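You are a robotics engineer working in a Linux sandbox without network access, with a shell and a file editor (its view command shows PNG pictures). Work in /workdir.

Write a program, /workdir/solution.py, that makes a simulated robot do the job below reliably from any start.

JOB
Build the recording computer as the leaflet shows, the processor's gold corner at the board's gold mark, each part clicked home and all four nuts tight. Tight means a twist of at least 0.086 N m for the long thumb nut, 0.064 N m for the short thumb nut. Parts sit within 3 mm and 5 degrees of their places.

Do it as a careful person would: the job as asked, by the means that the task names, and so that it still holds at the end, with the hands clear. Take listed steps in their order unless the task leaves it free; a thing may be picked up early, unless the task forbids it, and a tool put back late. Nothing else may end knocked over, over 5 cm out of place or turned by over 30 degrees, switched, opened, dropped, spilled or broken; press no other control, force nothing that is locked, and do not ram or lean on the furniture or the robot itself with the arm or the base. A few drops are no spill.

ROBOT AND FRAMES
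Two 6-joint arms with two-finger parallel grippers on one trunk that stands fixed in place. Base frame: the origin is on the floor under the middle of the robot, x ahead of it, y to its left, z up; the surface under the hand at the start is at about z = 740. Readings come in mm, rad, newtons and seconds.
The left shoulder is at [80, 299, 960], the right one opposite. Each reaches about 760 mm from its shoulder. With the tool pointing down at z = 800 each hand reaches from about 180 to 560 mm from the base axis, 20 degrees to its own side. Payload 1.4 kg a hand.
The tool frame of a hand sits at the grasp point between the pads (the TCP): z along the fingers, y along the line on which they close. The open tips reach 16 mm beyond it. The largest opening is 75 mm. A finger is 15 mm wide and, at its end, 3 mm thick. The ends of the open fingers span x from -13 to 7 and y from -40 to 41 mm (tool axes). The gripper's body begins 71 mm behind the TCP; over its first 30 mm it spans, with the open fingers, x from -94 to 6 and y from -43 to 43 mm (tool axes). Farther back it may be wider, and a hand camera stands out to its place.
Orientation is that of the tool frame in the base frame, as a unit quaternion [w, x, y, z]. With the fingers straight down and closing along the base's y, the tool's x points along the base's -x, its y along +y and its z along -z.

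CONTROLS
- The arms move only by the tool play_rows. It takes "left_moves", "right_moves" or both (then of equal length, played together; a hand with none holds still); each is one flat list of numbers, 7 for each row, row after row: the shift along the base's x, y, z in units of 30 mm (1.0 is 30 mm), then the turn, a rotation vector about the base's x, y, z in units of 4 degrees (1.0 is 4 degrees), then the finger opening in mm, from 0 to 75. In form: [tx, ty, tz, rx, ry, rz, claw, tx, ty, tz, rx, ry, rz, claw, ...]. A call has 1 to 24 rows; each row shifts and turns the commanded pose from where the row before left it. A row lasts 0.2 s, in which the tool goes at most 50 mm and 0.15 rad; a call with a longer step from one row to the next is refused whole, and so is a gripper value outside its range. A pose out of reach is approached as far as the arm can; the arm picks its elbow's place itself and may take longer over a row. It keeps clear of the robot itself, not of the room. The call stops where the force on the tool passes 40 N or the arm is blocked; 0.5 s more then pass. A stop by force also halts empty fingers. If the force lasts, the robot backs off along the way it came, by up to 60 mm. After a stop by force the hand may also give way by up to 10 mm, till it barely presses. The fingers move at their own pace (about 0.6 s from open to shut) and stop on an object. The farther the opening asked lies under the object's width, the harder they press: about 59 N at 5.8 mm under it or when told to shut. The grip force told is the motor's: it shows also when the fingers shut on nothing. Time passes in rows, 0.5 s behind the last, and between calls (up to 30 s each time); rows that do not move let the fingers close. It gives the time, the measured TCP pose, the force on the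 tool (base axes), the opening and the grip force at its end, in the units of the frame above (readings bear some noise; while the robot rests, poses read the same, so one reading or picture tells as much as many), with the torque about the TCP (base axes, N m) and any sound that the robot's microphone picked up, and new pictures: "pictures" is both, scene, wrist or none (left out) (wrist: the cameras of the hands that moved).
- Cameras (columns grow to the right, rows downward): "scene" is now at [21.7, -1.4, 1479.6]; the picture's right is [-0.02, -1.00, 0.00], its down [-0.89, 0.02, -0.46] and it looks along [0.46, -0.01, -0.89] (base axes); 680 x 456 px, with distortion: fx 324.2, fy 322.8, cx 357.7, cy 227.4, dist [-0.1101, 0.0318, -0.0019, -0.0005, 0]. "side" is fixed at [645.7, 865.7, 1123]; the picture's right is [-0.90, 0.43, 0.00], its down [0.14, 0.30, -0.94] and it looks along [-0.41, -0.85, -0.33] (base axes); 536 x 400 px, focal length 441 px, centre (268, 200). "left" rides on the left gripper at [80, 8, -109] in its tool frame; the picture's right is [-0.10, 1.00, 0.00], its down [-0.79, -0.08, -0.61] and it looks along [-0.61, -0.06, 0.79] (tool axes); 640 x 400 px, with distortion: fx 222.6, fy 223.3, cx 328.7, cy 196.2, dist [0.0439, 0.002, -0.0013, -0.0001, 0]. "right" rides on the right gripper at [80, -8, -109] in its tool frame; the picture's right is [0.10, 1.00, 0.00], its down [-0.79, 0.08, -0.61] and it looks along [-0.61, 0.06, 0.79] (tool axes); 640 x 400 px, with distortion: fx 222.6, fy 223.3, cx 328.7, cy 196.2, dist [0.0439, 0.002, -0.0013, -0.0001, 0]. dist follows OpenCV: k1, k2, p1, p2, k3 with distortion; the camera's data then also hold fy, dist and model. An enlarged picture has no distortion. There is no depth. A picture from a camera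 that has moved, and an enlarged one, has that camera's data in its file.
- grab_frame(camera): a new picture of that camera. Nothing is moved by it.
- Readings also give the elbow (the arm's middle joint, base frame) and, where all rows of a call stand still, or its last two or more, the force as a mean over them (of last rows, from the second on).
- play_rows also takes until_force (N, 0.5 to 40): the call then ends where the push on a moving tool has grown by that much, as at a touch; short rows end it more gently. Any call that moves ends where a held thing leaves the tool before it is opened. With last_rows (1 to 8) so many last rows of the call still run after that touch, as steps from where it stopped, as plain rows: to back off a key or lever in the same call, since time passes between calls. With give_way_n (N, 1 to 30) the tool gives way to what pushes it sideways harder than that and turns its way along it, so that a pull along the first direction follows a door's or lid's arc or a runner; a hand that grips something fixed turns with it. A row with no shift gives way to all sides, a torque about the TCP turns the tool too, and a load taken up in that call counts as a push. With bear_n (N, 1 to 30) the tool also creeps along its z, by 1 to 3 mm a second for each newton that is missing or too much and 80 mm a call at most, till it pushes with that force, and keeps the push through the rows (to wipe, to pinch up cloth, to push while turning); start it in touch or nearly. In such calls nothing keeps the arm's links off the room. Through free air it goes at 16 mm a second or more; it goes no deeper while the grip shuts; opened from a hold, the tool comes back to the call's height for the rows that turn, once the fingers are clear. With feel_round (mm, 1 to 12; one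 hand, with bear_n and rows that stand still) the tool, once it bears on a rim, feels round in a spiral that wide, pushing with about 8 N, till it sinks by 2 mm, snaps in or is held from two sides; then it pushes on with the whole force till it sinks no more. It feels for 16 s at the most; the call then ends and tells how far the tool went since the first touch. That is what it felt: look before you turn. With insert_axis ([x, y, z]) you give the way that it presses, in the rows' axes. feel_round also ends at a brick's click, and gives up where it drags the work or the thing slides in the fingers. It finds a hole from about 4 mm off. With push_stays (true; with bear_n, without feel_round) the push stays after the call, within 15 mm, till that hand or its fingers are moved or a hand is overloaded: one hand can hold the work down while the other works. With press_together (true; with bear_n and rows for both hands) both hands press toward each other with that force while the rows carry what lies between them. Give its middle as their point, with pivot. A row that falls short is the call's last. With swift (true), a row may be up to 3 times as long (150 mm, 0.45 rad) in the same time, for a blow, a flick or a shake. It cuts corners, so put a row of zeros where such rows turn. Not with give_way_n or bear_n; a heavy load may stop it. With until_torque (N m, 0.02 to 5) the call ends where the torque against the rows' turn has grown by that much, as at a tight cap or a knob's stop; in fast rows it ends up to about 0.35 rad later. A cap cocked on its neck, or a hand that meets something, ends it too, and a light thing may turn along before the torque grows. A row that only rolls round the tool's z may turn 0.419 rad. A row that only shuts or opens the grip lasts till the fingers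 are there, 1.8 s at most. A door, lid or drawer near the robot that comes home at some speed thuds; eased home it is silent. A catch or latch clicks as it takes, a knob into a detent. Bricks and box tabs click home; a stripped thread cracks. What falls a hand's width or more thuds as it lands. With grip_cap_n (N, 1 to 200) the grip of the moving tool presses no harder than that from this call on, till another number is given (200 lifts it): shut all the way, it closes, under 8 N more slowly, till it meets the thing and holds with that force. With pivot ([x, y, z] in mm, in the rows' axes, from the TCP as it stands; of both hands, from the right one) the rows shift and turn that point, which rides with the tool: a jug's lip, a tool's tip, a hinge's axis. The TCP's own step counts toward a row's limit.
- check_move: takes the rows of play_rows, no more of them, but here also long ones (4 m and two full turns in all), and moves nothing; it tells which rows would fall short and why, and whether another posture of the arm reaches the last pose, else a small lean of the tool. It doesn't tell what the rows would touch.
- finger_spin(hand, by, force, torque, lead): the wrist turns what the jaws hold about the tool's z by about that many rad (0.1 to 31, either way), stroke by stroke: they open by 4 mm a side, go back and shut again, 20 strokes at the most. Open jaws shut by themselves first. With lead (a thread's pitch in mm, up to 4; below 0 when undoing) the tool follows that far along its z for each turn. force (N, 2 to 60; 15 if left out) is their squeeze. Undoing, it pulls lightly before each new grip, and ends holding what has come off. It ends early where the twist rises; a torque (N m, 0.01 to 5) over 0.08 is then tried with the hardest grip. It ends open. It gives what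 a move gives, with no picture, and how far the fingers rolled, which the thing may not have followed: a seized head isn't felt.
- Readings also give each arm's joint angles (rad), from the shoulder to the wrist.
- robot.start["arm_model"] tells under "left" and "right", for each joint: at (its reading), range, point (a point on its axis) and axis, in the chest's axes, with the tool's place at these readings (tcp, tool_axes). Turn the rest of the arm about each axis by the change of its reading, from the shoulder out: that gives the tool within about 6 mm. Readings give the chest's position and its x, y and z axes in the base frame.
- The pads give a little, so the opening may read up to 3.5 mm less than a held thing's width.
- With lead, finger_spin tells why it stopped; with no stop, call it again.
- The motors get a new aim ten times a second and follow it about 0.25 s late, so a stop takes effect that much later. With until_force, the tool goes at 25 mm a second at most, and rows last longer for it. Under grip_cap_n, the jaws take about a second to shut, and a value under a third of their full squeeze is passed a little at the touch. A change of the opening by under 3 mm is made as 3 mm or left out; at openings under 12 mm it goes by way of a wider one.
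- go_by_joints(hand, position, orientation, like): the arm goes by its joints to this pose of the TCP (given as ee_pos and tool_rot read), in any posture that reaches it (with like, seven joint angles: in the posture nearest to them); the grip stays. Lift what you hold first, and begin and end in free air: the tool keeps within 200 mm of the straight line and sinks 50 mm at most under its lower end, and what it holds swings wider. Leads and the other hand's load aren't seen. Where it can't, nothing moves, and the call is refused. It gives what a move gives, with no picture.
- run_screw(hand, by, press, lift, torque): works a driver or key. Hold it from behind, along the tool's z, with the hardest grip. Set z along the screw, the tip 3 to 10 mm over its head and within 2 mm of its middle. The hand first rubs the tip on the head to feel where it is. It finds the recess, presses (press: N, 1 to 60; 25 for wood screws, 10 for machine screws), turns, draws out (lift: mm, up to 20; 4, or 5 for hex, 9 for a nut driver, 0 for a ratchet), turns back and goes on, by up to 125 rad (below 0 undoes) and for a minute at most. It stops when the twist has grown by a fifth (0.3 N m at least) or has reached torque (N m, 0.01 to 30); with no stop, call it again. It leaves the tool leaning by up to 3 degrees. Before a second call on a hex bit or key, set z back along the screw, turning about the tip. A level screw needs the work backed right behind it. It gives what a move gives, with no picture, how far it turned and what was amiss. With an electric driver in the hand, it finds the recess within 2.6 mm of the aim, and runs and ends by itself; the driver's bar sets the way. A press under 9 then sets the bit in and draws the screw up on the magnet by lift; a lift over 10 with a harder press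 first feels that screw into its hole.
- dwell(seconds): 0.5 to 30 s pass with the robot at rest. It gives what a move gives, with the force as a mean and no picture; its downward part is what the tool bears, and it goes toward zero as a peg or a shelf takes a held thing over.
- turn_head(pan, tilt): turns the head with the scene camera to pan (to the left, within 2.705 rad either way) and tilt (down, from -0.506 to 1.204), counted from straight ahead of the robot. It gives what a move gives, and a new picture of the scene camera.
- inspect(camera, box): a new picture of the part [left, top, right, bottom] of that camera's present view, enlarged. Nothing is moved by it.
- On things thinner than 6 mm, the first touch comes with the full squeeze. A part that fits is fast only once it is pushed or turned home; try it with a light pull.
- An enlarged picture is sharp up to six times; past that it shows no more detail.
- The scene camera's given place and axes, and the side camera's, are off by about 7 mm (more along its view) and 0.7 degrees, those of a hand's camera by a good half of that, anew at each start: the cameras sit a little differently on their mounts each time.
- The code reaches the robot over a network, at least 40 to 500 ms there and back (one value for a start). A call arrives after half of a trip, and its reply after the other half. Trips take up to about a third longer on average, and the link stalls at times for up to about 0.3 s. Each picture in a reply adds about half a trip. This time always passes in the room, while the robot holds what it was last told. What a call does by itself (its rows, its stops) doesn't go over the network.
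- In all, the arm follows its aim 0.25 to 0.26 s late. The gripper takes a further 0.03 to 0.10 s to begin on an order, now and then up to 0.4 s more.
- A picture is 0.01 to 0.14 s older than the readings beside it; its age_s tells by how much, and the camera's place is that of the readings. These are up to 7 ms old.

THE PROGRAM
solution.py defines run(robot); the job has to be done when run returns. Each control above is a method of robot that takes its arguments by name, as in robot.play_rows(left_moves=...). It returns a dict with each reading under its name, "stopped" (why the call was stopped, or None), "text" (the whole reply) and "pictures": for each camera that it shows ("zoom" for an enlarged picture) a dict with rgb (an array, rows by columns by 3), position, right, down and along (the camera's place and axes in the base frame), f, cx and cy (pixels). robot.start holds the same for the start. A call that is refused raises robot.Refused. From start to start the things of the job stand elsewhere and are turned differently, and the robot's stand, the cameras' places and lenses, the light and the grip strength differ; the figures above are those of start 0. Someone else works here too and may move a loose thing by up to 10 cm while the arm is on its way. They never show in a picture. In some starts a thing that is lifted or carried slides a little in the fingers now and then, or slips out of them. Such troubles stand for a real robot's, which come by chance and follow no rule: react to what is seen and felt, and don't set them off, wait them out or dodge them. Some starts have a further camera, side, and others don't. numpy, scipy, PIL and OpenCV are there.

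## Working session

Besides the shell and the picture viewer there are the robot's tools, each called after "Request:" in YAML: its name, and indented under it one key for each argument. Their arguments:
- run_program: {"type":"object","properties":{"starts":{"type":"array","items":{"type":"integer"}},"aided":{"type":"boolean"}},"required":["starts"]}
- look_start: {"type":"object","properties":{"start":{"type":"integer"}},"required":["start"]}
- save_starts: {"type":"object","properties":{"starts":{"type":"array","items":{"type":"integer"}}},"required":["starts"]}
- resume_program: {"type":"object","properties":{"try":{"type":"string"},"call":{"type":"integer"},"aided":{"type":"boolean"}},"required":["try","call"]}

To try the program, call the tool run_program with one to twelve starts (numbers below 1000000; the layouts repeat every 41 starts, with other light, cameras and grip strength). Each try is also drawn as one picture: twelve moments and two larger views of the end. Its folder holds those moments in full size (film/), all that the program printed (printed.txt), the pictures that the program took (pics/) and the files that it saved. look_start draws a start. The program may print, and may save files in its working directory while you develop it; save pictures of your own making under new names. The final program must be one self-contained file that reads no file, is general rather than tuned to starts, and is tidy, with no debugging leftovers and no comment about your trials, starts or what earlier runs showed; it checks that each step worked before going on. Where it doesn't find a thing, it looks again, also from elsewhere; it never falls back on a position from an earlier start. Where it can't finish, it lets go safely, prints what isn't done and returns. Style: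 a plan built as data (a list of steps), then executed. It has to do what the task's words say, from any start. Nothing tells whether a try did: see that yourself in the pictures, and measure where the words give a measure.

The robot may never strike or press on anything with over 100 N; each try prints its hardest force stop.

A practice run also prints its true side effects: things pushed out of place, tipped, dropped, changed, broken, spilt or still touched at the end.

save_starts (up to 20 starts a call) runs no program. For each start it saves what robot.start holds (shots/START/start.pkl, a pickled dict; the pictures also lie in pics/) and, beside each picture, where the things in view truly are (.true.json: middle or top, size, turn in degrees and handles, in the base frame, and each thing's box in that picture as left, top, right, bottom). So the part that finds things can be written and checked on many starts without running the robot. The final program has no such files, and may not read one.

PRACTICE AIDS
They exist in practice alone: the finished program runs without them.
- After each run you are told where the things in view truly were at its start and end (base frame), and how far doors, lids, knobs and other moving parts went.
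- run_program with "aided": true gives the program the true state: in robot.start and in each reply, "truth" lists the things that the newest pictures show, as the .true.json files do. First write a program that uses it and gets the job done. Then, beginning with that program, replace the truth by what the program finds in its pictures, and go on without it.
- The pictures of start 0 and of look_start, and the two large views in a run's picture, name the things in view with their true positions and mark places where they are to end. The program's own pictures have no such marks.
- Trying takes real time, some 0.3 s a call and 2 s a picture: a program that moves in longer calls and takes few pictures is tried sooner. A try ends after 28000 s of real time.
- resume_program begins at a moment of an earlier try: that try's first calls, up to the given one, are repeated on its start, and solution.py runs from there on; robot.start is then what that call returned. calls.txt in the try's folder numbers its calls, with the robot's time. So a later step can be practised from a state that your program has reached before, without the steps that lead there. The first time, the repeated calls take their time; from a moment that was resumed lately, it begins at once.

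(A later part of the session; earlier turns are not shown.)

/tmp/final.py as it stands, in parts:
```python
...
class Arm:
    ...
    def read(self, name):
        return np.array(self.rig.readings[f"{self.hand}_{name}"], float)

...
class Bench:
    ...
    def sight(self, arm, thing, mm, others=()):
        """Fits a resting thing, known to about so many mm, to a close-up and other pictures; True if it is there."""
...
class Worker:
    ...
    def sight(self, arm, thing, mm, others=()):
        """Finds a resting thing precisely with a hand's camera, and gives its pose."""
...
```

Request:
run_program:
  starts: [44,53,64,66,68,69,73,78,58,49,63,65]
  aided: true

```text
start 44: the program ran to its end; ended at 2771 s after 1322 calls; force stops 0; side effects: none; picture: runs/041_start44/film.png
truly, at the start (base frame, mm): open computer frame middle [357.0, 131.0, 791.0], turned -4.0 degrees; processor middle [480.0, -239.0, 769.0], turned -120.0 degrees; heat sink middle [489.0, -79.0, 760.0], turned -2.0 degrees; long thumb nut middle [265.0, -106.0, 763.0], turned 59.0 degrees; long thumb nut middle [271.0, -197.0, 773.0], turned 44.0 degrees; cooling fan middle [341.0, -429.0, 750.0], turned -6.0 degrees; memory stick middle [436.0, 428.0, 766.0], turned -72.0 degrees; memory stick middle [447.0, 396.0, 766.0], turned -72.0 degrees; memory stick middle [457.0, 365.0, 766.0], turned -72.0 degrees; memory stick middle [467.0, 335.0, 766.0], turned -72.0 degrees; chip cooler middle [520.0, -419.0, 750.0], turned 36.0 degrees; graphics card middle [271.0, 416.0, 780.0], turned -77.0 degrees; sound card middle [210.0, 422.0, 779.0], turned -77.0 degrees; short thumb nut middle [276.0, -246.0, 758.0], turned -58.0 degrees; short thumb nut middle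 [180.0, -372.0, 748.0], turned -42.0 degrees; drive middle [453.0, -284.0, 795.0], turned -120.0 degrees
truly, at the end (base frame, mm): open computer frame middle [381.0, 134.0, 791.0], turned -7.0 degrees; processor middle [368.0, 186.0, 774.0], turned -7.0 degrees; heat sink middle [370.0, 187.0, 797.0], turned -6.0 degrees; long thumb nut middle [420.0, 180.0, 806.0], turned 0.0 degrees; long thumb nut middle [317.0, 192.0, 808.0], turned 132.0 degrees; cooling fan middle [370.0, 186.0, 823.0], turned 174.0 degrees; memory stick middle [264.0, 190.0, 786.0], turned 173.0 degrees; memory stick middle [286.0, 187.0, 786.0], turned 173.0 degrees; memory stick middle [449.0, 169.0, 786.0], turned -6.0 degrees; memory stick middle [471.0, 167.0, 786.0], turned 173.0 degrees; chip cooler middle [435.0, 45.0, 777.0], turned -7.0 degrees; graphics card middle [293.0, 81.0, 800.0], turned -7.0 degrees; sound card middle [269.0, 40.0, 801.0], turned -8.0 degrees; short thumb nut middle [216.0, 95.0, 841.0], turned -37.0 degrees; short thumb nut middle [211.0, 50.0, 841.0], turned -47.0 degrees; drive middle [538.0, 146.0, 803.0], turned -6.0 degrees
The computer is built.

start 53: the program ran to its end; ended at 2519 s after 1259 calls; force stops 0; side effects: none; picture: runs/041_start53/film.png
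truly, at the start (base frame, mm): open computer frame middle [310.0, 71.0, 791.0], turned -99.0 degrees; processor middle [546.0, -223.0, 769.0], turned -103.0 degrees; heat sink middle [330.0, -208.0, 760.0], turned 75.0 degrees; long thumb nut middle [245.0, -167.0, 763.0], turned -100.0 degrees; long thumb nut middle [184.0, -273.0, 773.0], turned -92.0 degrees; cooling fan middle [390.0, -340.0, 750.0], turned -38.0 degrees; memory stick middle [468.0, 418.0, 766.0], turned -87.0 degrees; memory stick middle [470.0, 384.0, 766.0], turned -87.0 degrees; memory stick middle [471.0, 352.0, 766.0], turned -87.0 degrees; memory stick middle [473.0, 320.0, 766.0], turned -87.0 degrees; chip cooler middle [289.0, -451.0, 750.0], turned 99.0 degrees; graphics card middle [280.0, 389.0, 780.0], turned -99.0 degrees; sound card middle [219.0, 533.0, 756.0], turned -80.0 degrees; short thumb nut middle [266.0, -363.0, 748.0], turned -81.0 degrees; drive middle [534.0, -274.0, 795.0], turned -103.0 degrees; drive middle [527.0, -309.0, 795.0], turned -103.0 degrees
truly, at the end (base frame, mm): open computer frame middle [310.0, 71.0, 791.0], turned -99.0 degrees; processor middle [362.0, 81.0, 774.0], turned -99.0 degrees; heat sink middle [362.0, 82.0, 797.0], turned 81.0 degrees; long thumb nut middle [370.0, 132.0, 806.0], turned -76.0 degrees; long thumb nut middle [354.0, 30.0, 808.0], turned -2.0 degrees; cooling fan middle [362.0, 83.0, 823.0], turned -99.0 degrees; memory stick middle [338.0, -20.0, 786.0], turned -99.0 degrees; memory stick middle [341.0, 1.0, 786.0], turned -99.0 degrees; memory stick middle [367.0, 163.0, 786.0], turned -99.0 degrees; memory stick middle [370.0, 185.0, 786.0], turned -99.0 degrees; chip cooler middle [219.0, 21.0, 777.0], turned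 81.0 degrees; graphics card middle [260.0, 161.0, 800.0], turned -99.0 degrees; sound card middle [220.0, 186.0, 800.0], turned -101.0 degrees; short thumb nut middle [233.0, 245.0, 841.0], turned 74.0 degrees; short thumb nut middle [278.0, 237.0, 841.0], turned 82.0 degrees; drive middle [315.0, -87.0, 803.0], turned 81.0 degrees
The computer is built.

start 64: the program ran to its end; ended at 2372 s after 1248 calls; force stops 0; side effects: none; picture: runs/041_start64/film.png
truly, at the start (base frame, mm): open computer frame middle [349.0, 47.0, 791.0], turned 2.0 degrees; processor middle [430.0, -282.0, 769.0], turned -84.0 degrees; heat sink middle [291.0, -171.0, 760.0], turned -75.0 degrees; long thumb nut middle [173.0, -159.0, 763.0], turned 35.0 degrees; long thumb nut middle [219.0, -277.0, 773.0], turned 103.0 degrees; cooling fan middle [569.0, -228.0, 750.0], turned 2.0 degrees; memory stick middle [481.0, 411.0, 766.0], turned -93.0 degrees; memory stick middle [479.0, 377.0, 766.0], turned -93.0 degrees; memory stick middle [478.0, 345.0, 766.0], turned -93.0 degrees; memory stick middle [476.0, 313.0, 766.0], turned -93.0 degrees; chip cooler middle [444.0, -176.0, 750.0], turned 164.0 degrees; graphics card middle [278.0, 420.0, 780.0], turned -81.0 degrees; sound card middle [416.0, 246.0, 748.0], turned -2.0 degrees; short thumb nut middle [345.0, -269.0, 748.0], turned 145.0 degrees; short thumb nut middle [348.0, -369.0, 748.0], turned -155.0 degrees; drive middle [436.0, -334.0, 795.0], turned -84.0 degrees
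truly, at the end (base frame, mm): open computer frame middle [369.0, 51.0, 791.0], turned -1.0 degrees; processor middle [351.0, 101.0, 774.0], turned -1.0 degrees; heat sink middle [351.0, 101.0, 798.0], turned -180.0 degrees; long thumb nut middle [173.0, -159.0, 763.0], turned 35.0 degrees; long thumb nut middle [404.0, 101.0, 806.0], turned 96.0 degrees; cooling fan middle [352.0, 101.0, 823.0], turned 89.0 degrees; memory stick middle [248.0, 95.0, 786.0], turned 179.0 degrees; memory stick middle [270.0, 95.0, 786.0], turned 179.0 degrees; memory stick middle [434.0, 93.0, 786.0], turned 179.0 degrees; memory stick middle [456.0, 93.0, 786.0], turned 179.0 degrees; chip cooler middle [432.0, -32.0, 777.0], turned 179.0 degrees; graphics card middle [288.0, -11.0, 800.0], turned -1.0 degrees; sound card middle [268.0, -54.0, 800.0], turned -2.0 degrees; short thumb nut middle [210.0, -5.0, 841.0], turned 81.0 degrees; short thumb nut middle [209.0, -50.0, 841.0], turned -41.0 degrees; drive middle [524.0, 79.0, 803.0], turned 180.0 degrees
FAILED screw on long nut 1 the long nut cannot be brought to its place as it lies
The computer is built.

start 66: the program ran to its end; ended at 2314 s after 1317 calls; force stops 0; side effects: none; picture: runs/041_start66/film.png
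truly, at the start (base frame, mm): open computer frame middle [391.0, 177.0, 791.0], turned -87.0 degrees; processor middle [555.0, -72.0, 769.0], turned -106.0 degrees; heat sink middle [417.0, -120.0, 760.0], turned -75.0 degrees; long thumb nut middle [326.0, -62.0, 773.0], turned 19.0 degrees; long thumb nut middle [275.0, -148.0, 763.0], turned 32.0 degrees; cooling fan middle [377.0, -339.0, 750.0], turned -49.0 degrees; memory stick middle [595.0, 500.0, 766.0], turned -97.0 degrees; memory stick middle [590.0, 466.0, 766.0], turned -97.0 degrees; memory stick middle [586.0, 434.0, 766.0], turned -97.0 degrees; memory stick middle [582.0, 402.0, 766.0], turned -97.0 degrees; chip cooler middle [576.0, 338.0, 750.0], turned -115.0 degrees; graphics card middle [385.0, 515.0, 780.0], turned -85.0 degrees; sound card middle [322.0, 605.0, 757.0], turned -111.0 degrees; short thumb nut middle [317.0, -147.0, 758.0], turned -87.0 degrees; short thumb nut middle [470.0, -225.0, 748.0], turned 46.0 degrees; drive middle [541.0, -122.0, 795.0], turned -106.0 degrees
truly, at the end (base frame, mm): open computer frame middle [391.0, 177.0, 791.0], turned -87.0 degrees; processor middle [441.0, 198.0, 774.0], turned -87.0 degrees; heat sink middle [441.0, 196.0, 797.0], turned -87.0 degrees; long thumb nut middle [443.0, 146.0, 806.0], turned -68.0 degrees; long thumb nut middle [437.0, 249.0, 808.0], turned 87.0 degrees; cooling fan middle [441.0, 196.0, 823.0], turned 93.0 degrees; memory stick middle [426.0, 301.0, 786.0], turned -87.0 degrees; memory stick middle [428.0, 279.0, 786.0], turned -87.0 degrees; memory stick middle [436.0, 115.0, 786.0], turned -87.0 degrees; memory stick middle [437.0, 93.0, 786.0], turned -87.0 degrees; chip cooler middle [313.0, 109.0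, 777.0], turned 93.0 degrees; graphics card middle [324.0, 254.0, 801.0], turned -87.0 degrees; sound card middle [280.0, 270.0, 800.0], turned -88.0 degrees; short thumb nut middle [325.0, 333.0, 841.0], turned 95.0 degrees; short thumb nut middle [280.0, 330.0, 841.0], turned -155.0 degrees; drive middle [428.0, 52.0, 803.0], turned -87.0 degrees
The computer is built.

start 68: the program ran to its end; ended at 2672 s after 1643 calls; force stops 0; side effects: none; picture: runs/041_start68/film.png
truly, at the start (base frame, mm): open computer frame middle [382.0, 12.0, 791.0], turned -3.0 degrees; processor middle [537.0, -324.0, 769.0], turned -118.0 degrees; heat sink middle [314.0, -363.0, 760.0], turned -85.0 degrees; long thumb nut middle [295.0, -213.0, 763.0], turned -83.0 degrees; long thumb nut middle [206.0, -155.0, 763.0], turned -56.0 degrees; cooling fan middle [403.0, -557.0, 750.0], turned -139.0 degrees; memory stick middle [425.0, 315.0, 766.0], turned -70.0 degrees; memory stick middle [437.0, 283.0, 766.0], turned -70.0 degrees; memory stick middle [448.0, 253.0, 766.0], turned -70.0 degrees; memory stick middle [459.0, 223.0, 766.0], turned -70.0 degrees; chip cooler middle [329.0, -489.0, 750.0], turned -100.0 degrees; graphics card middle [376.0, 439.0, 760.0], turned -17.0 degrees; sound card middle [235.0, 407.0, 779.0], turned -101.0 degrees; short thumb nut middle [174.0, -336.0, 758.0], turned -71.0 degrees; short thumb nut middle [182.0, -468.0, 748.0], turned -132.0 degrees; drive middle [512.0, -370.0, 795.0], turned -118.0 degrees
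truly, at the end (base frame, mm): open computer frame middle [382.0, 12.0, 791.0], turned -3.0 degrees; processor middle [366.0, 63.0, 774.0], turned -3.0 degrees; heat sink middle [368.0, 64.0, 797.0], turned -3.0 degrees; long thumb nut middle [419.0, 61.0, 806.0], turned 179.0 degrees; long thumb nut middle [315.0, 66.0, 808.0], turned 11.0 degrees; cooling fan middle [368.0, 64.0, 823.0], turned 177.0 degrees; memory stick middle [262.0, 60.0, 786.0], turned 177.0 degrees; memory stick middle [284.0, 60.0, 786.0], turned 177.0 degrees; memory stick middle [448.0, 52.0, 786.0], turned 177.0 degrees; memory stick middle [470.0, 50.0, 786.0], turned 177.0 degrees; chip cooler middle [442.0, -73.0, 777.0], turned -93.0 degrees; graphics card middle [298.0, -47.0, 801.0], turned -3.0 degrees; sound card middle [278.0, -89.0, 800.0], turned -4.0 degrees; short thumb nut middle [220.0, -38.0, 841.0], turned -83.0 degrees; short thumb nut middle [218.0, -82.0, 841.0], turned -129.0 degrees; drive middle [538.0, 35.0, 803.0], turned -3.0 degrees
The computer is built.

start 69: the program ran to its end; ended at 2214 s after 1227 calls; force stops 0; side effects: none; picture: runs/041_start69/film.png
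truly, at the start (base frame, mm): open computer frame middle [306.0, 21.0, 791.0], turned -96.0 degrees; processor middle [480.0, -268.0, 769.0], turned -108.0 degrees; heat sink middle [330.0, -256.0, 760.0], turned -77.0 degrees; long thumb nut middle [188.0, -208.0, 763.0], turned -19.0 degrees; long thumb nut middle [243.0, -296.0, 763.0], turned -94.0 degrees; cooling fan middle [219.0, -507.0, 750.0], turned -131.0 degrees; memory stick middle [465.0, 385.0, 766.0], turned -105.0 degrees; memory stick middle [456.0, 352.0, 766.0], turned -105.0 degrees; memory stick middle [448.0, 321.0, 766.0], turned -105.0 degrees; memory stick middle [439.0, 290.0, 766.0], turned -105.0 degrees; chip cooler middle [534.0, -58.0, 750.0], turned -179.0 degrees; graphics card middle [275.0, 349.0, 780.0], turned -103.0 degrees; sound card middle [222.0, 381.0, 779.0], turned -103.0 degrees; short thumb nut middle [181.0, -368.0, 758.0], turned -94.0 degrees; short thumb nut middle [363.0, -363.0, 748.0], turned -111.0 degrees; drive middle [464.0, -317.0, 795.0], turned -108.0 degrees
truly, at the end (base frame, mm): open computer frame middle [366.0, 21.0, 791.0], turned -96.0 degrees; processor middle [417.0, 33.0, 774.0], turned -96.0 degrees; heat sink middle [418.0, 35.0, 797.0], turned -95.0 degrees; long thumb nut middle [423.0, 85.0, 806.0], turned -75.0 degrees; long thumb nut middle [412.0, -18.0, 808.0], turned 145.0 degrees; cooling fan middle [418.0, 35.0, 823.0], turned -6.0 degrees; memory stick middle [398.0, -69.0, 786.0], turned -96.0 degrees; memory stick middle [400.0, -47.0, 786.0], turned -96.0 degrees; memory stick middle [418.0, 116.0, 786.0], turned -96.0 degrees; memory stick middle [420.0, 138.0, 786.0], turned -96.0 degrees; chip cooler middle [277.0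, -34.0, 777.0], turned 174.0 degrees; graphics card middle [311.0, 108.0, 800.0], turned -96.0 degrees; sound card middle [270.0, 132.0, 800.0], turned -97.0 degrees; short thumb nut middle [280.0, 190.0, 841.0], turned -143.0 degrees; short thumb nut middle [325.0, 185.0, 841.0], turned -30.0 degrees; drive middle [382.0, -109.0, 803.0], turned -96.0 degrees
The computer is built.

start 73: the program ran to its end; ended at 3391 s after 1595 calls; force stops 0; side effects: none; picture: runs/041_start73/film.png
truly, at the start (base frame, mm): open computer frame middle [314.0, 102.0, 791.0], turned -89.0 degrees; processor middle [468.0, -186.0, 769.0], turned -115.0 degrees; heat sink middle [330.0, -196.0, 760.0], turned -85.0 degrees; long thumb nut middle [180.0, -115.0, 763.0], turned -73.0 degrees; long thumb nut middle [249.0, -159.0, 763.0], turned 174.0 degrees; cooling fan middle [507.0, 7.0, 750.0], turned -18.0 degrees; memory stick middle [434.0, 453.0, 766.0], turned -81.0 degrees; memory stick middle [439.0, 419.0, 766.0], turned -81.0 degrees; memory stick middle [444.0, 388.0, 766.0], turned -81.0 degrees; memory stick middle [450.0, 356.0, 766.0], turned -81.0 degrees; chip cooler middle [491.0, 137.0, 750.0], turned -140.0 degrees; graphics card middle [342.0, 411.0, 754.0], turned -87.0 degrees; sound card middle [290.0, 567.0, 756.0], turned -29.0 degrees; short thumb nut middle [182.0, -307.0, 758.0], turned 75.0 degrees; short thumb nut middle [181.0, -362.0, 758.0], turned -174.0 degrees; drive middle [446.0, -233.0, 795.0], turned -115.0 degrees
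truly, at the end (base frame, mm): open computer frame middle [314.0, 102.0, 791.0], turned -89.0 degrees; processor middle [364.0, 121.0, 774.0], turned -89.0 degrees; heat sink middle [365.0, 119.0, 798.0], turned -89.0 degrees; long thumb nut middle [180.0, -115.0, 763.0], turned -73.0 degrees; long thumb nut middle [365.0, 69.0, 806.0], turned -54.0 degrees; cooling fan middle [365.0, 119.0, 823.0], turned 1.0 degrees; memory stick middle [355.0, 225.0, 786.0], turned -90.0 degrees; memory stick middle [355.0, 203.0, 786.0], turned -90.0 degrees; memory stick middle [357.0, 39.0, 787.0], turned -89.0 degrees; memory stick middle [357.0, 17.0, 786.0], turned -90.0 degrees; chip cooler middle [233.0, 37.0, 777.0], turned -89.0 degrees; graphics card middle [250.0, 182.0, 800.0], turned -90.0 degrees; sound card middle [290.0, 567.0, 756.0], turned -29.0 degrees; short thumb nut middle [255.0, 261.0, 841.0], turned -167.0 degrees; short thumb nut middle [210.0, 260.0, 841.0], turned 26.0 degrees; drive middle [346.0, -25.0, 803.0], turned 90.0 degrees
FAILED screw on long nut 1 the left arm did not get there
FAILED click in the sound card the sound card cannot be brought to its place as it lies
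The computer is built.

start 78: the program ran to its end; ended at 2586 s after 1225 calls; force stops 0; side effects: none; picture: runs/041_start78/film.png
truly, at the start (base frame, mm): open computer frame middle [360.0, 112.0, 791.0], turned -99.0 degrees; processor middle [585.0, -192.0, 769.0], turned -98.0 degrees; heat sink middle [336.0, -181.0, 760.0], turned -98.0 degrees; long thumb nut middle [407.0, -181.0, 763.0], turned -108.0 degrees; long thumb nut middle [231.0, -208.0, 773.0], turned -92.0 degrees; cooling fan middle [468.0, -338.0, 750.0], turned 144.0 degrees; memory stick middle [547.0, 451.0, 766.0], turned -94.0 degrees; memory stick middle [544.0, 417.0, 766.0], turned -94.0 degrees; memory stick middle [542.0, 385.0, 766.0], turned -94.0 degrees; memory stick middle [540.0, 353.0, 766.0], turned -94.0 degrees; chip cooler middle [475.0, -199.0, 750.0], turned 106.0 degrees; graphics card middle [341.0, 471.0, 780.0], turned -95.0 degrees; sound card middle [392.0, 535.0, 757.0], turned -94.0 degrees; short thumb nut middle [366.0, -306.0, 748.0], turned 112.0 degrees; short thumb nut middle [297.0, -289.0, 748.0], turned -108.0 degrees; drive middle [579.0, -244.0, 795.0], turned -98.0 degrees
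truly, at the end (base frame, mm): open computer frame middle [360.0, 112.0, 791.0], turned -99.0 degrees; processor middle [412.0, 122.0, 774.0], turned -99.0 degrees; heat sink middle [412.0, 123.0, 797.0], turned -98.0 degrees; long thumb nut middle [420.0, 173.0, 806.0], turned -136.0 degrees; long thumb nut middle [404.0, 71.0, 808.0], turned -33.0 degrees; cooling fan middle [412.0, 124.0, 823.0], turned -8.0 degrees; memory stick middle [388.0, 20.0, 786.0], turned -99.0 degrees; memory stick middle [392.0, 42.0, 786.0], turned -99.0 degrees; memory stick middle [416.0, 204.0, 786.0], turned -99.0 degrees; memory stick middle [420.0, 226.0, 786.0], turned -99.0 degrees; chip cooler middle [269.0, 61.0, 777.0], turned -9.0 degrees; graphics card middle [310.0, 201.0, 800.0], turned -99.0 degrees; sound card middle [269.0, 226.0, 801.0], turned -99.0 degrees; short thumb nut middle [282.0, 284.0, 841.0], turned 60.0 degrees; short thumb nut middle [327.0, 278.0, 841.0], turned -121.0 degrees; drive middle [370.0, -18.0, 803.0], turned -99.0 degrees
The computer is built.

start 58: the program ran to its end; ended at 2460 s after 1370 calls; force stops 0; side effects: none; picture: runs/041_start58/film.png
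truly, at the start (base frame, mm): open computer frame middle [398.0, 140.0, 791.0], turned 85.0 degrees; processor middle [550.0, -190.0, 769.0], turned -106.0 degrees; heat sink middle [376.0, -145.0, 760.0], turned -106.0 degrees; long thumb nut middle [276.0, -115.0, 773.0], turned -165.0 degrees; long thumb nut middle [257.0, -168.0, 773.0], turned -98.0 degrees; cooling fan middle [314.0, -364.0, 750.0], turned 126.0 degrees; memory stick middle [535.0, 470.0, 766.0], turned -94.0 degrees; memory stick middle [533.0, 435.0, 766.0], turned -94.0 degrees; memory stick middle [531.0, 403.0, 766.0], turned -94.0 degrees; memory stick middle [528.0, 372.0, 766.0], turned -94.0 degrees; chip cooler middle [484.0, -375.0, 750.0], turned -68.0 degrees; graphics card middle [300.0, 524.0, 780.0], turned -85.0 degrees; sound card middle [295.0, 398.0, 756.0], turned -175.0 degrees; short thumb nut middle [249.0, -217.0, 758.0], turned -98.0 degrees; short thumb nut middle [330.0, -260.0, 748.0], turned 131.0 degrees; drive middle [536.0, -240.0, 795.0], turned -106.0 degrees
truly, at the end (base frame, mm): open computer frame middle [396.0, 140.0, 791.0], turned 86.0 degrees; processor middle [344.0, 126.0, 774.0], turned 86.0 degrees; heat sink middle [344.0, 128.0, 797.0], turned -95.0 degrees; long thumb nut middle [349.0, 178.0, 806.0], turned -100.0 degrees; long thumb nut middle [341.0, 74.0, 808.0], turned -1.0 degrees; cooling fan middle [344.0, 128.0, 823.0], turned 176.0 degrees; memory stick middle [347.0, 44.0, 786.0], turned -95.0 degrees; memory stick middle [345.0, 22.0, 786.0], turned -95.0 degrees; memory stick middle [359.0, 208.0, 786.0], turned -94.0 degrees; memory stick middle [360.0, 229.0, 786.0], turned -94.0 degrees; chip cooler middle [483.0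, 198.0, 777.0], turned -94.0 degrees; graphics card middle [453.0, 55.0, 800.0], turned 85.0 degrees; sound card middle [495.0, 33.0, 800.0], turned 85.0 degrees; short thumb nut middle [442.0, -22.0, 841.0], turned -3.0 degrees; short thumb nut middle [487.0, -26.0, 841.0], turned -134.0 degrees; drive middle [378.0, 297.0, 803.0], turned 85.0 degrees
The computer is built.

start 49: the program ran to its end; ended at 2812 s after 1695 calls; force stops 0; side effects: none; picture: runs/041_start49/film.png
truly, at the start (base frame, mm): open computer frame middle [442.0, -45.0, 791.0], turned -87.0 degrees; processor middle [606.0, -332.0, 769.0], turned -100.0 degrees; heat sink middle [464.0, -424.0, 760.0], turned 71.0 degrees; long thumb nut middle [404.0, -274.0, 763.0], turned 30.0 degrees; long thumb nut middle [299.0, -288.0, 773.0], turned -81.0 degrees; cooling fan middle [323.0, -526.0, 750.0], turned -27.0 degrees; memory stick middle [584.0, 302.0, 766.0], turned -83.0 degrees; memory stick middle [588.0, 268.0, 766.0], turned -83.0 degrees; memory stick middle [592.0, 236.0, 766.0], turned -83.0 degrees; memory stick middle [595.0, 204.0, 766.0], turned -83.0 degrees; chip cooler middle [486.0, -282.0, 750.0], turned -169.0 degrees; graphics card middle [361.0, 271.0, 780.0], turned -88.0 degrees; sound card middle [302.0, 288.0, 779.0], turned -88.0 degrees; short thumb nut middle [305.0, -379.0, 758.0], turned -85.0 degrees; short thumb nut middle [363.0, -443.0, 748.0], turned 164.0 degrees; drive middle [597.0, -383.0, 795.0], turned -100.0 degrees
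truly, at the end (base frame, mm): open computer frame middle [442.0, -45.0, 791.0], turned -87.0 degrees; processor middle [491.0, -24.0, 774.0], turned -87.0 degrees; heat sink middle [492.0, -26.0, 797.0], turned 93.0 degrees; long thumb nut middle [494.0, -77.0, 806.0], turned -51.0 degrees; long thumb nut middle [488.0, 27.0, 808.0], turned -124.0 degrees; cooling fan middle [492.0, -26.0, 823.0], turned 3.0 degrees; memory stick middle [477.0, 79.0, 786.0], turned -87.0 degrees; memory stick middle [478.0, 57.0, 786.0], turned -87.0 degrees; memory stick middle [488.0, -107.0, 786.0], turned 93.0 degrees; memory stick middle [488.0, -129.0, 786.0], turned -87.0 degrees; chip cooler middle [363.0, -114.0, 777.0], turned -177.0 degrees; graphics card middle [374.0, 32.0, 801.0], turned -87.0 degrees; sound card middle [330.0, 49.0, 800.0], turned -89.0 degrees; short thumb nut middle [375.0, 110.0, 841.0], turned -125.0 degrees; short thumb nut middle [330.0, 108.0, 841.0], turned -79.0 degrees; drive middle [480.0, -199.0, 803.0], turned 93.0 degrees
The computer is built.

start 63: the program ran to its end; ended at 2651 s after 1551 calls; force stops 0; side effects: none; picture: runs/041_start63/film.png
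truly, at the start (base frame, mm): open computer frame middle [476.0, 56.0, 791.0], turned -75.0 degrees; processor middle [488.0, -207.0, 769.0], turned -80.0 degrees; heat sink middle [601.0, -371.0, 760.0], turned -2.0 degrees; long thumb nut middle [349.0, -184.0, 763.0], turned -54.0 degrees; long thumb nut middle [281.0, -233.0, 773.0], turned 160.0 degrees; cooling fan middle [471.0, -428.0, 750.0], turned -47.0 degrees; memory stick middle [525.0, 399.0, 766.0], turned -90.0 degrees; memory stick middle [525.0, 365.0, 766.0], turned -90.0 degrees; memory stick middle [525.0, 333.0, 766.0], turned -90.0 degrees; memory stick middle [525.0, 301.0, 766.0], turned -90.0 degrees; chip cooler middle [696.0, -188.0, 750.0], turned -103.0 degrees; graphics card middle [550.0, 496.0, 752.0], turned 160.0 degrees; sound card middle [303.0, 493.0, 756.0], turned -106.0 degrees; short thumb nut middle [343.0, -270.0, 748.0], turned -68.0 degrees; short thumb nut middle [373.0, -359.0, 748.0], turned -88.0 degrees; drive middle [497.0, -258.0, 795.0], turned -80.0 degrees
truly, at the end (base frame, mm): open computer frame middle [476.0, 56.0, 791.0], turned -75.0 degrees; processor middle [520.0, 87.0, 774.0], turned -75.0 degrees; heat sink middle [521.0, 85.0, 797.0], turned 105.0 degrees; long thumb nut middle [533.0, 36.0, 806.0], turned -135.0 degrees; long thumb nut middle [506.0, 137.0, 808.0], turned -61.0 degrees; cooling fan middle [521.0, 85.0, 823.0], turned 15.0 degrees; memory stick middle [539.0, -16.0, 786.0], turned -75.0 degrees; memory stick middle [485.0, 185.0, 786.0], turned -75.0 degrees; memory stick middle [491.0, 164.0, 786.0], turned -75.0 degrees; memory stick middle [533.0, 5.0, 786.0], turned -75.0 degrees; chip cooler middle [413.0, -27.0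, 777.0], turned 15.0 degrees; graphics card middle [394.0, 117.0, 800.0], turned -75.0 degrees; sound card middle [347.0, 125.0, 801.0], turned -77.0 degrees; short thumb nut middle [379.0, 195.0, 841.0], turned -69.0 degrees; short thumb nut middle [336.0, 183.0, 841.0], turned -156.0 degrees; drive middle [538.0, -59.0, 803.0], turned 105.0 degrees
The computer is built.

start 65: the program ran to its end; ended at 2554 s after 1383 calls; force stops 0; side effects: none; picture: runs/041_start65/film.png
truly, at the start (base frame, mm): open computer frame middle [358.0, 86.0, 791.0], turned 165.0 degrees; processor middle [465.0, -180.0, 769.0], turned -91.0 degrees; heat sink middle [311.0, -170.0, 760.0], turned -9.0 degrees; long thumb nut middle [217.0, -128.0, 763.0], turned 23.0 degrees; long thumb nut middle [250.0, -239.0, 748.0], turned 93.0 degrees; cooling fan middle [312.0, -466.0, 750.0], turned 52.0 degrees; memory stick middle [457.0, 421.0, 766.0], turned -100.0 degrees; memory stick middle [451.0, 387.0, 766.0], turned -100.0 degrees; memory stick middle [445.0, 355.0, 766.0], turned -100.0 degrees; memory stick middle [439.0, 324.0, 766.0], turned -100.0 degrees; chip cooler middle [563.0, -330.0, 750.0], turned -1.0 degrees; graphics card middle [280.0, 414.0, 780.0], turned -99.0 degrees; sound card middle [225.0, 442.0, 779.0], turned -99.0 degrees; short thumb nut middle [332.0, -290.0, 748.0], turned -130.0 degrees; short thumb nut middle [463.0, -351.0, 748.0], turned 13.0 degrees; drive middle [464.0, -232.0, 795.0], turned -91.0 degrees
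truly, at the end (base frame, mm): open computer frame middle [385.0, 85.0, 791.0], turned 168.0 degrees; processor middle [392.0, 33.0, 774.0], turned 168.0 degrees; heat sink middle [394.0, 33.0, 797.0], turned -12.0 degrees; long thumb nut middle [443.0, 22.0, 806.0], turned -36.0 degrees; long thumb nut middle [342.0, 43.0, 808.0], turned 104.0 degrees; cooling fan middle [394.0, 33.0, 823.0], turned -102.0 degrees; memory stick middle [292.0, 62.0, 786.0], turned 168.0 degrees; memory stick middle [314.0, 58.0, 786.0], turned 168.0 degrees; memory stick middle [474.0, 24.0, 786.0], turned -12.0 degrees; memory stick middle [496.0, 20.0, 786.0], turned -11.0 degrees; chip cooler middle [339.0, 179.0, 777.0], turned -101.0 degrees; graphics card middle [476.0, 131.0, 800.0], turned 168.0 degrees; sound card middle [504.0, 170.0, 801.0], turned 167.0 degrees; short thumb nut middle [561.0, 154.0, 841.0], turned -86.0 degrees; short thumb nut middle [552.0, 110.0, 841.0], turned -60.0 degrees; drive middle [254.0, 82.0, 803.0], turned -12.0 degrees
The computer is built.
```

```bash
cd /workdir; for s in 44 66 68 69 78 58 53 73; do echo "== $s"; grep -E "(seek|sight) drive" runs/041_start$s/log.txt | head -4 | cut -c1-130; tail -3 runs/041_start$s/truth.txt | grep -o "drive \[[^;]*" | sort -u | tr '\n' ' '; echo; done; grep -E "^draw|drawn" runs/041_start69/log.txt runs/041_start73/log.txt runs/041_start53/log.txt runs/041_start64/log.txt -h | cut -c1-120; ls runs/041_start44/o00*
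```

```text
== 44
  seek drive ((0.73), '[-14.6 -13.3 178.7|-1.3 -2.3 -0.0]')
  sight drive [((0.8), (0.85))] 1 [-0. -0. -1.] 5 [0.4 -0.0 0.2|1.1 0.8 0.1]
  seek drive ((0.66), '[-0.2 0.1 0.1|0.1 -0.6 -0.1]')
  sight drive [((0.79), (0.82))] 1 [-0. -0. -1.] 5 [0.0 -0.1 -0.0|0.3 0.2 -0.1]
drive [538.0, 146.0, 803.0] y-6.0 t0 
== 66
  seek drive ((0.6), '[91.8 16.2 38.1|32.2 -65.0 1.7]')
  sight drive [((0.53), (0.57))] 1 [1. 0. 0.] 0 [-2.5 -2.2 -0.1|1.1 -3.8 3.8]
  seek drive ((0.59), '[0.6 -0.2 0.3|-0.1 0.7 0.1]')
  sight drive [((0.79), (0.8))] 1 [-0. -0. -1.] 5 [0.2 -0.1 -0.1|0.9 0.5 0.2]
drive [428.0, 52.0, 803.0] y-87.0 t0 
== 68
  seek drive ((0.77), '[0.2 0.6 179.8|-0.1 -0.8 -0.1]')
  sight drive [((0.79), (0.79))] 1 [-0. -0. -1.] 5 [-0.0 0.1 -0.1|1.0 0.0 0.1]
  seek drive ((0.78), '[0.4 0.6 179.9|0.2 -0.6 -0.1]')
  sight drive [((0.81), (0.82))] 1 [-0. -0. -1.] 5 [-0.1 -0.0 0.1|-0.6 0.3 0.0]
drive [538.0, 35.0, 803.0] y-3.0 t0 
== 69
  seek drive ((0.7), '[-0.2 -0.5 -180.0|0.2 -1.2 -0.1]')
  sight drive [((0.81), (0.81))] 1 [-0. -0. -1.] 5 [-0.0 0.0 -0.1|-0.2 0.1 -0.0]
  sight drive [((0.84), (0.86))] 1 [-0. -0. -1.] 5 [1.8 -0.6 0.1|1.8 3.0 -0.1]
  sight drive [((0.74), (0.79))] 1 [-0. -0. -1.] 5 [-1.6 0.5 0.1|-0.7 -2.8 0.3]
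drive [382.0, -109.0, 803.0] y-96.0 t0 
== 78
  seek drive ((0.86), '[-0.1 -0.5 -179.8|0.5 -1.4 0.0]')
  sight drive [((0.83), (0.83))] 1 [-0. -0. -1.] 5 [-0.1 0.1 0.4|-0.4 0.2 0.0]
  sight drive [((0.83), (0.83))] 1 [-0. -0. -1.] 5 [-0.1 -0.0 0.8|0.2 -0.1 -0.0]
  sight drive [((0.75), (0.76))] 1 [-0. -0. -1.] 5 [0.2 0.0 -0.1|1.4 0.4 -0.2]
drive [370.0, -18.0, 803.0] y-99.0 t0 
== 58
  seek drive ((0.61), '[0.1 -0.1 -180.0|0.1 -0.8 -0.1]')
  sight drive [((0.8), (0.82))] 1 [-0. -0. -1.] 5 [0.2 0.1 -0.2|1.4 -0.1 0.1]
  seek drive ((0.61), '[-0.4 -1.3 -179.5|1.2 0.4 -0.1]')
  sight drive [((0.79), (0.79))] 1 [-0. -0. -1.] 5 [0.1 0.0 0.1|-0.4 -0.1 -0.1]
drive [378.0, 297.0, 803.0] y85.0 t0 
== 53
  seek drive ((0.79), '[0.4 -0.1 -0.1|0.5 0.4 0.0]')
  sight drive [((0.73), (0.73))] 1 [-0. -0. -1.] 5 [0.3 -0.1 0.3|0.1 -0.1 -0.0]
  seek drive ((0.89), '[-0.1 -0.5 -179.9|0.1 -1.2 0.0]')
  sight drive [((0.83), (0.83))] 1 [-0. -0. -1.] 5 [-0.0 0.0 0.2|-0.2 0.1 0.0]
drive [315.0, -87.0, 803.0] y81.0 t0 drive [319.0, -59.0, 803.0] y-99.0 t0 
== 73
  seek drive
  seek drive ((0.57), '[80.8 76.9 70.0|-28.1 36.5 19.5]')
  sight drive [((0.59), (0.64))] 1 [-1.   0.1  0.1] 7.9530662232225495 [-3.1 -2.4 -0.2|-5.2 -1.1 3.0]
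  seek drive
drive [346.0, -25.0, 803.0] y90.0 t0 
draw 208.9401547497141 360.42495706975575 35.694432442408015 35.694432442408015 @412/791 cpu145
  drawn 55.6 [-2.6  4.   0.1] [0.0 -0.0 0.2|-0.2 0.5 -0.9]
  drawn 55.9 [-18.5  -0.1  -0.6] [1.2 5.0 1.3|9.0 1.2 0.7]
  drawn 55.9 [-22.4  -0.8   4.6] [1.4 8.3 1.6|15.0 1.4 3.1]
  drawn 55.9 [-24.4  -2.7   6.1] [1.2 11.2 1.7|20.4 1.5 5.8]
  drawn 55.9 [-13.5   3.6  -3. ] [0.8 3.6 1.2|64.8 0.3 -1.7]
  drawn 55.9 [-13.5   3.6  -3. ] [0.8 3.6 1.2|64.8 0.3 -1.7]
drawn by 60.16979429647279 @454/832 cpu160
draw 212.51618886676266 365.31003642131725 32.48381113323734 False @425/1218 cpu634
draw 234.38332662351462 386.09366449897317 0.0 False @428/895 cpu141
draw 191.37644917185787 502.34267203739887 35.6909928266914 35.6909928266914 @352/734 cpu207
  drawn 55.9 [ 1.  -0.8  1.6] [-0.0 0.0 -0.3|0.7 -0.1 0.3]
  drawn 55.9 [-14.    0.   -5.2] [0.6 7.0 0.4|7.2 0.6 3.2]
  drawn 55.9 [-14.9   0.2  -7.1] [0.7 8.3 -1.2|21.5 3.8 2.9]
  drawn 55.9 [-4.2  2.1  0.9] [0.9 2.7 -0.9|56.4 3.1 2.6]
  drawn 55.9 [-4.2  2.1  0.9] [0.9 2.7 -0.9|56.4 3.1 2.6]
drawn by 19.718122551140766 @397/776 cpu221
runs/041_start44/o0031_1survey.jpg
runs/041_start44/o0062_2search.jpg
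runs/041_start44/o0068_3sight.jpg
runs/041_start44/o0073_4search.jpg
runs/041_start44/o0077_5search.jpg
runs/041_start44/o0080_6search.jpg
runs/041_start44/o0084_7search.jpg
runs/041_start44/o0088_8search.jpg
runs/041_start44/o0091_9search.jpg
runs/041_start44/o0094_0search.jpg
runs/041_start44/o0098_1search.jpg
```

```bash
cd /workdir/dev; for s in 68 69 78 58 66 73; do ls ../runs/041_start$s/o0*seek.jpg | head -1; done | python -c "
import sys,cv2,numpy as np
I=[cv2.resize(cv2.imread(f.strip()),(520,330)) for f in sys.stdin]
cv2.imwrite('/workdir/v/s.png',np.vstack([np.hstack(I[:3]),np.hstack(I[3:6])]))"; cat t_re.py | head -20; ls ../runs/041_start68/d0*
```

```text
"""t_re.py RUN:START:CALL ... : replays later surveys; compares with the truth"""
from replay import *
NAMES={'long nut':'long thumb nut','short nut':'short thumb nut','fan':'cooling fan'}
def truth(run,s,c):
    L=[l for l in open('/workdir/runs/%s_start%s/truth.txt'%(run,s)) if int(l.split()[0])<=c]
    out=[]
    for e in L[-1].split(' ',1)[1].split('; '):
        m=re.match(r'(.*) \[(.*)\] y(\S+) t(\S+)',e.strip())
        if m: out.append((m[1],np.array(eval(m[2])),m[3],m[4]))
    return out
def restore(run,s,c):
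    pic,things,lost,ghosts,frame,kinds,earlier=load('/workdir/runs/%s_start%s/d%04d_survey.pkl'%(run,s,c))
    pic.rgb=cv2.imdecode(pic.rgb,1)
    w,step=ck(run,int(s),c); b=w.bench
    b.things,b.lost,b.ghosts,b.frame=things,lost,ghosts,frame
    b.things=[t for t in b.things if t is b.frame or t.seat is not None or t.kind in (BRINK,LEAFLET) or clearance([t.body],[(FRAME_BULK,b.frame.pose)],0)>-5]
    for a in w.rig.arms: a.held=None
    b.later_view=lambda: pic
    return w,step,pic
def check(b,T):
../runs/041_start68/d0021_survey.pkl
../runs/041_start68/d0055_seek.pkl
../runs/041_start68/d0058_seek.pkl
../runs/041_start68/d0063_search.pkl
```

View /workdir/v/s.png

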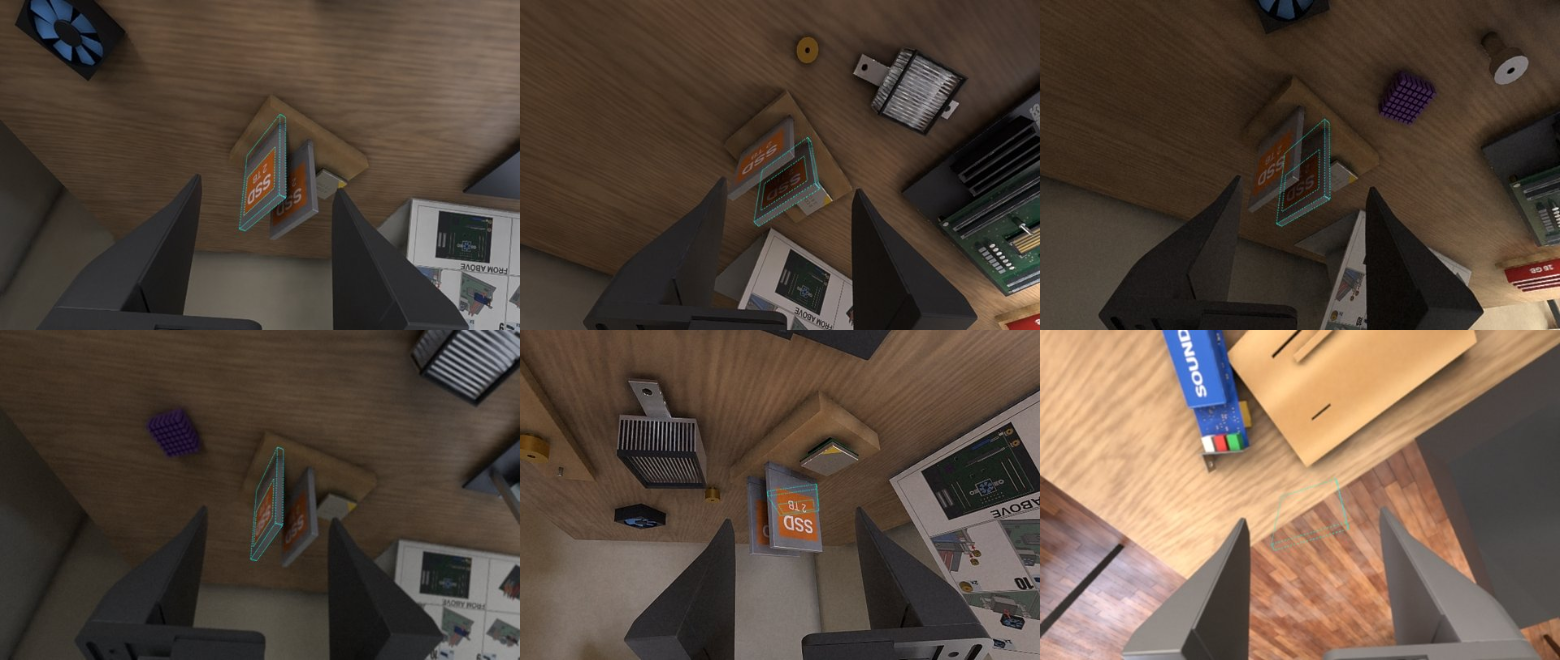

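```bash
cd /workdir; for s in 44 53 66 68 69 78 58 49 63 65 64 73; do awk '/===== click in drive/{f=1} f&&/^route/' runs/041_start$s/log.txt | cut -c1-60 | tr '\n' ' '; echo " $s"; done; ls runs/041_start68/film | head -20; python - <<'E'
import glob,cv2,numpy as np,re
ims=[]
for s in (68,53,78,63,49,65):
    L=open(f'/workdir/runs/041_start{s}/log.txt').read(); n=int(re.findall(r'===== click in drive \d @(\d+)',L)[-1])
    fs=[f for f in sorted(glob.glob(f'/workdir/runs/041_start{s}/o*hold.jpg')) if int(f.split('/o')[-1][:4])>n]
    ims.append(cv2.resize(cv2.imread(fs[-1]),(520,400)))
cv2.imwrite('/workdir/v/s.png',np.vstack([np.hstack(ims[:3]),np.hstack(ims[3:])]))
E
```

```text
route 3.0 ['r60', 'r60'] @1213/2594 cpu886 route 3.0 ['r60', 'r60'] @1270/2685 cpu897  44
route 0.2 ['r15', 'r15'] @1155/2322 cpu467 route 3.9 ['r1', 'r0'] @1206/2426 cpu485  53
route 0.2 ['r15', 'r15'] @1190/2065 cpu340 route 5.2 ['r32', 'ra83', 'la71', 'l0'] @1240/2143 cpu373 route 0.2 ['r15', 'r15'] @1266/2214 cpu428  66
route 1.7 ['r45', 'r45'] @1538/2514 cpu557 route 1.7 ['r45', 'r45'] @1590/2593 cpu569  68
route 0.0 ['r1', 'r0'] @1126/2044 cpu377 route 3.2 ['r15', 'r15'] @1182/2132 cpu395  69
route 0.2 ['r15', 'r15'] @1140/2408 cpu399 route 4.6 ['r0', 'r0'] @1184/2498 cpu416  78
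route 7.6 ['r60', 'ra76', 'la40', 'l45'] @1233/2181 cpu444 route 8.5 ['r60', 'ra51', 'la38', 'l0'] @1295/2314 cpu475  58
route 8.2 ['r30', 'ra79', 'la55', 'la61', 'ra34', 'r0'] @154 route 7.6 ['r60', 'ra50', 'la74', 'l60'] @1627/2691 cpu517  49
route 7.5 ['r60', 'ra50', 'la74', 'l60'] @1393/2355 cpu472 route 8.5 ['r60', 'ra71', 'la41', 'l45'] @1456/2487 cpu500  63
route 0.0 ['r0', 'r0'] @1278/2368 cpu489 route 1.0 ['r0', 'r0'] @1335/2467 cpu510  65
route 7.9 ['r60', 'ra22', 'la50', 'l15'] @1117/2098 cpu520 route 7.2 ['r60', 'ra26', 'la39', 'l0'] @1180/2234 cpu546  64
route 0.0 ['r0', 'r0'] @1499/3206 cpu997 route 4.3 ['r15', 'r15'] @1545/3293 cpu1010  73
00_0s.png
01_75s.png
02_168s.png
03_248s.png
04_391s.png
05_606s.png
06_926s.png
07_1202s.png
08_1492s.png
09_1742s.png
10_2176s.png
11_2672s.png
```

View /workdir/v/s.png

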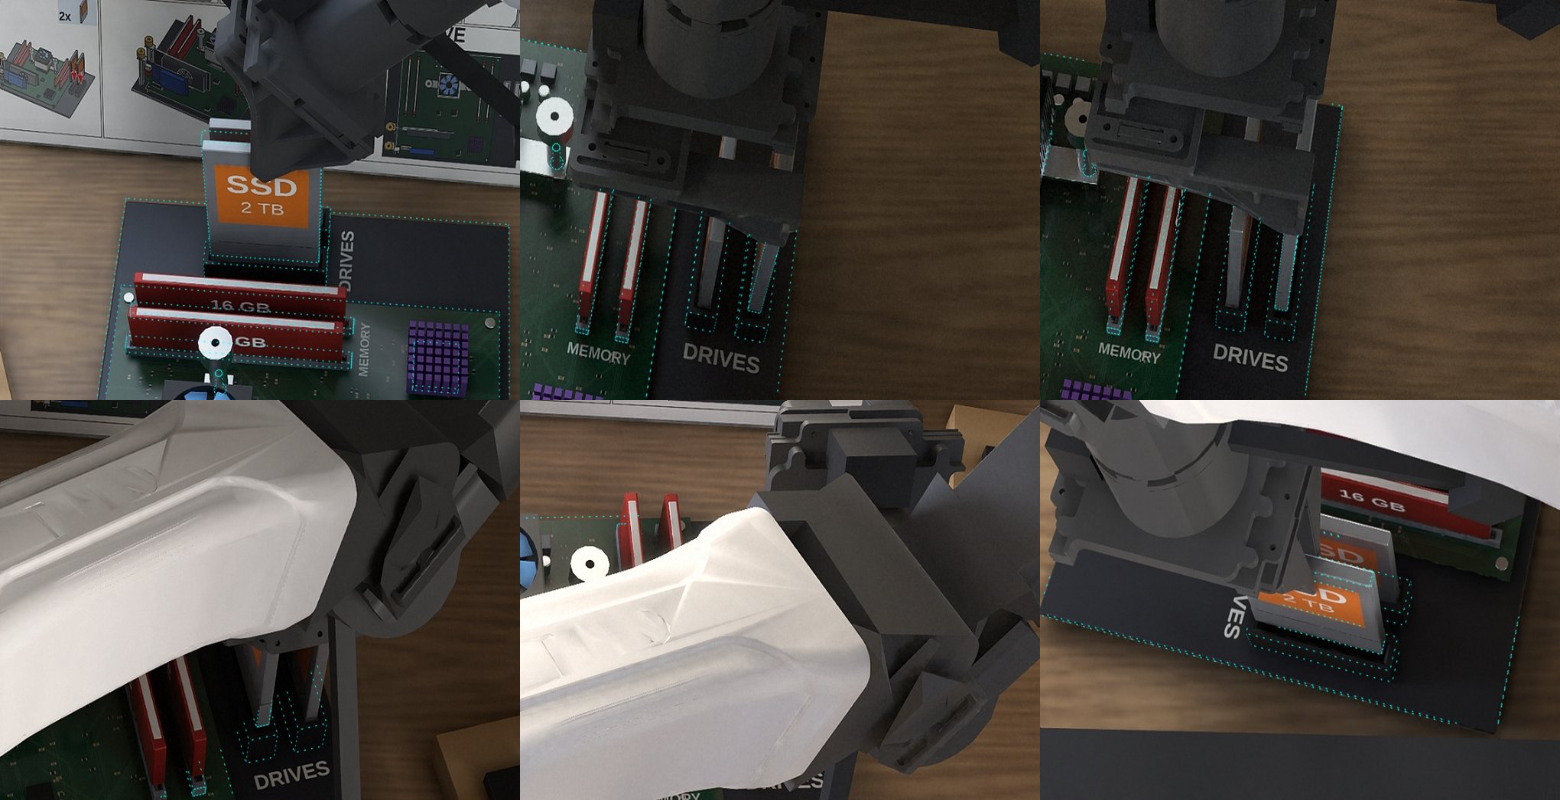

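```bash
cd /workdir; python - <<'E'
import glob,cv2,numpy as np,re
ims=[]
for s in (68,58):
    ims.append(sorted(glob.glob(f'/workdir/runs/041_start{s}/o*sight.jpg'))[0])
for s in (58,49,63,64):
    ims.append(sorted(glob.glob(f'/workdir/runs/041_start{s}/o*air.jpg'))[-2])
ims=[cv2.resize(cv2.convertScaleAbs(cv2.imread(f),alpha=1.5),(500,340)) for f in ims]
cv2.imwrite('/workdir/v/s.png',np.vstack([np.hstack(ims[:3]),np.hstack(ims[3:])]))
E
grep -i -B1 -A12 '"drive' shots/0/pics/000_scene.true.json | tr -d ' \n' | cut -c1-600
```

```text
{"time_s":0.0,"things":[{"name":"opencomputerframe","centre":[380.0,40.0,791.0],"size":[348.0,260.0,102.0],"yaw":-89.0,"tilt":0,"foot_top_z":[740.0,842.0],"box":[259,189,412,286]},{"name":"processor","centre":[437.0,-381.0,769.0],"size":[40.0,40.0,6.0],"yaw":-66.0,"tilt":0,"foot_top_z":[766.0,772.0],"box":[489,200,510,218]},{"name":"heatsink","centre":[447.0,-242.0,760.0],"size":[120.0,56.0,41.0],"yaw":163.0,"tilt":0,"foot_top_z":[740.0,781.0],"box":[434,191,461,231]},{"name":"longthumbnut","centre":[221.0,-200.0,773.0],"size":[20.0,20.0,46.0],"yaw":39.0,"tilt":0,"foot_top_z":[750.0,796.0],"bo
```

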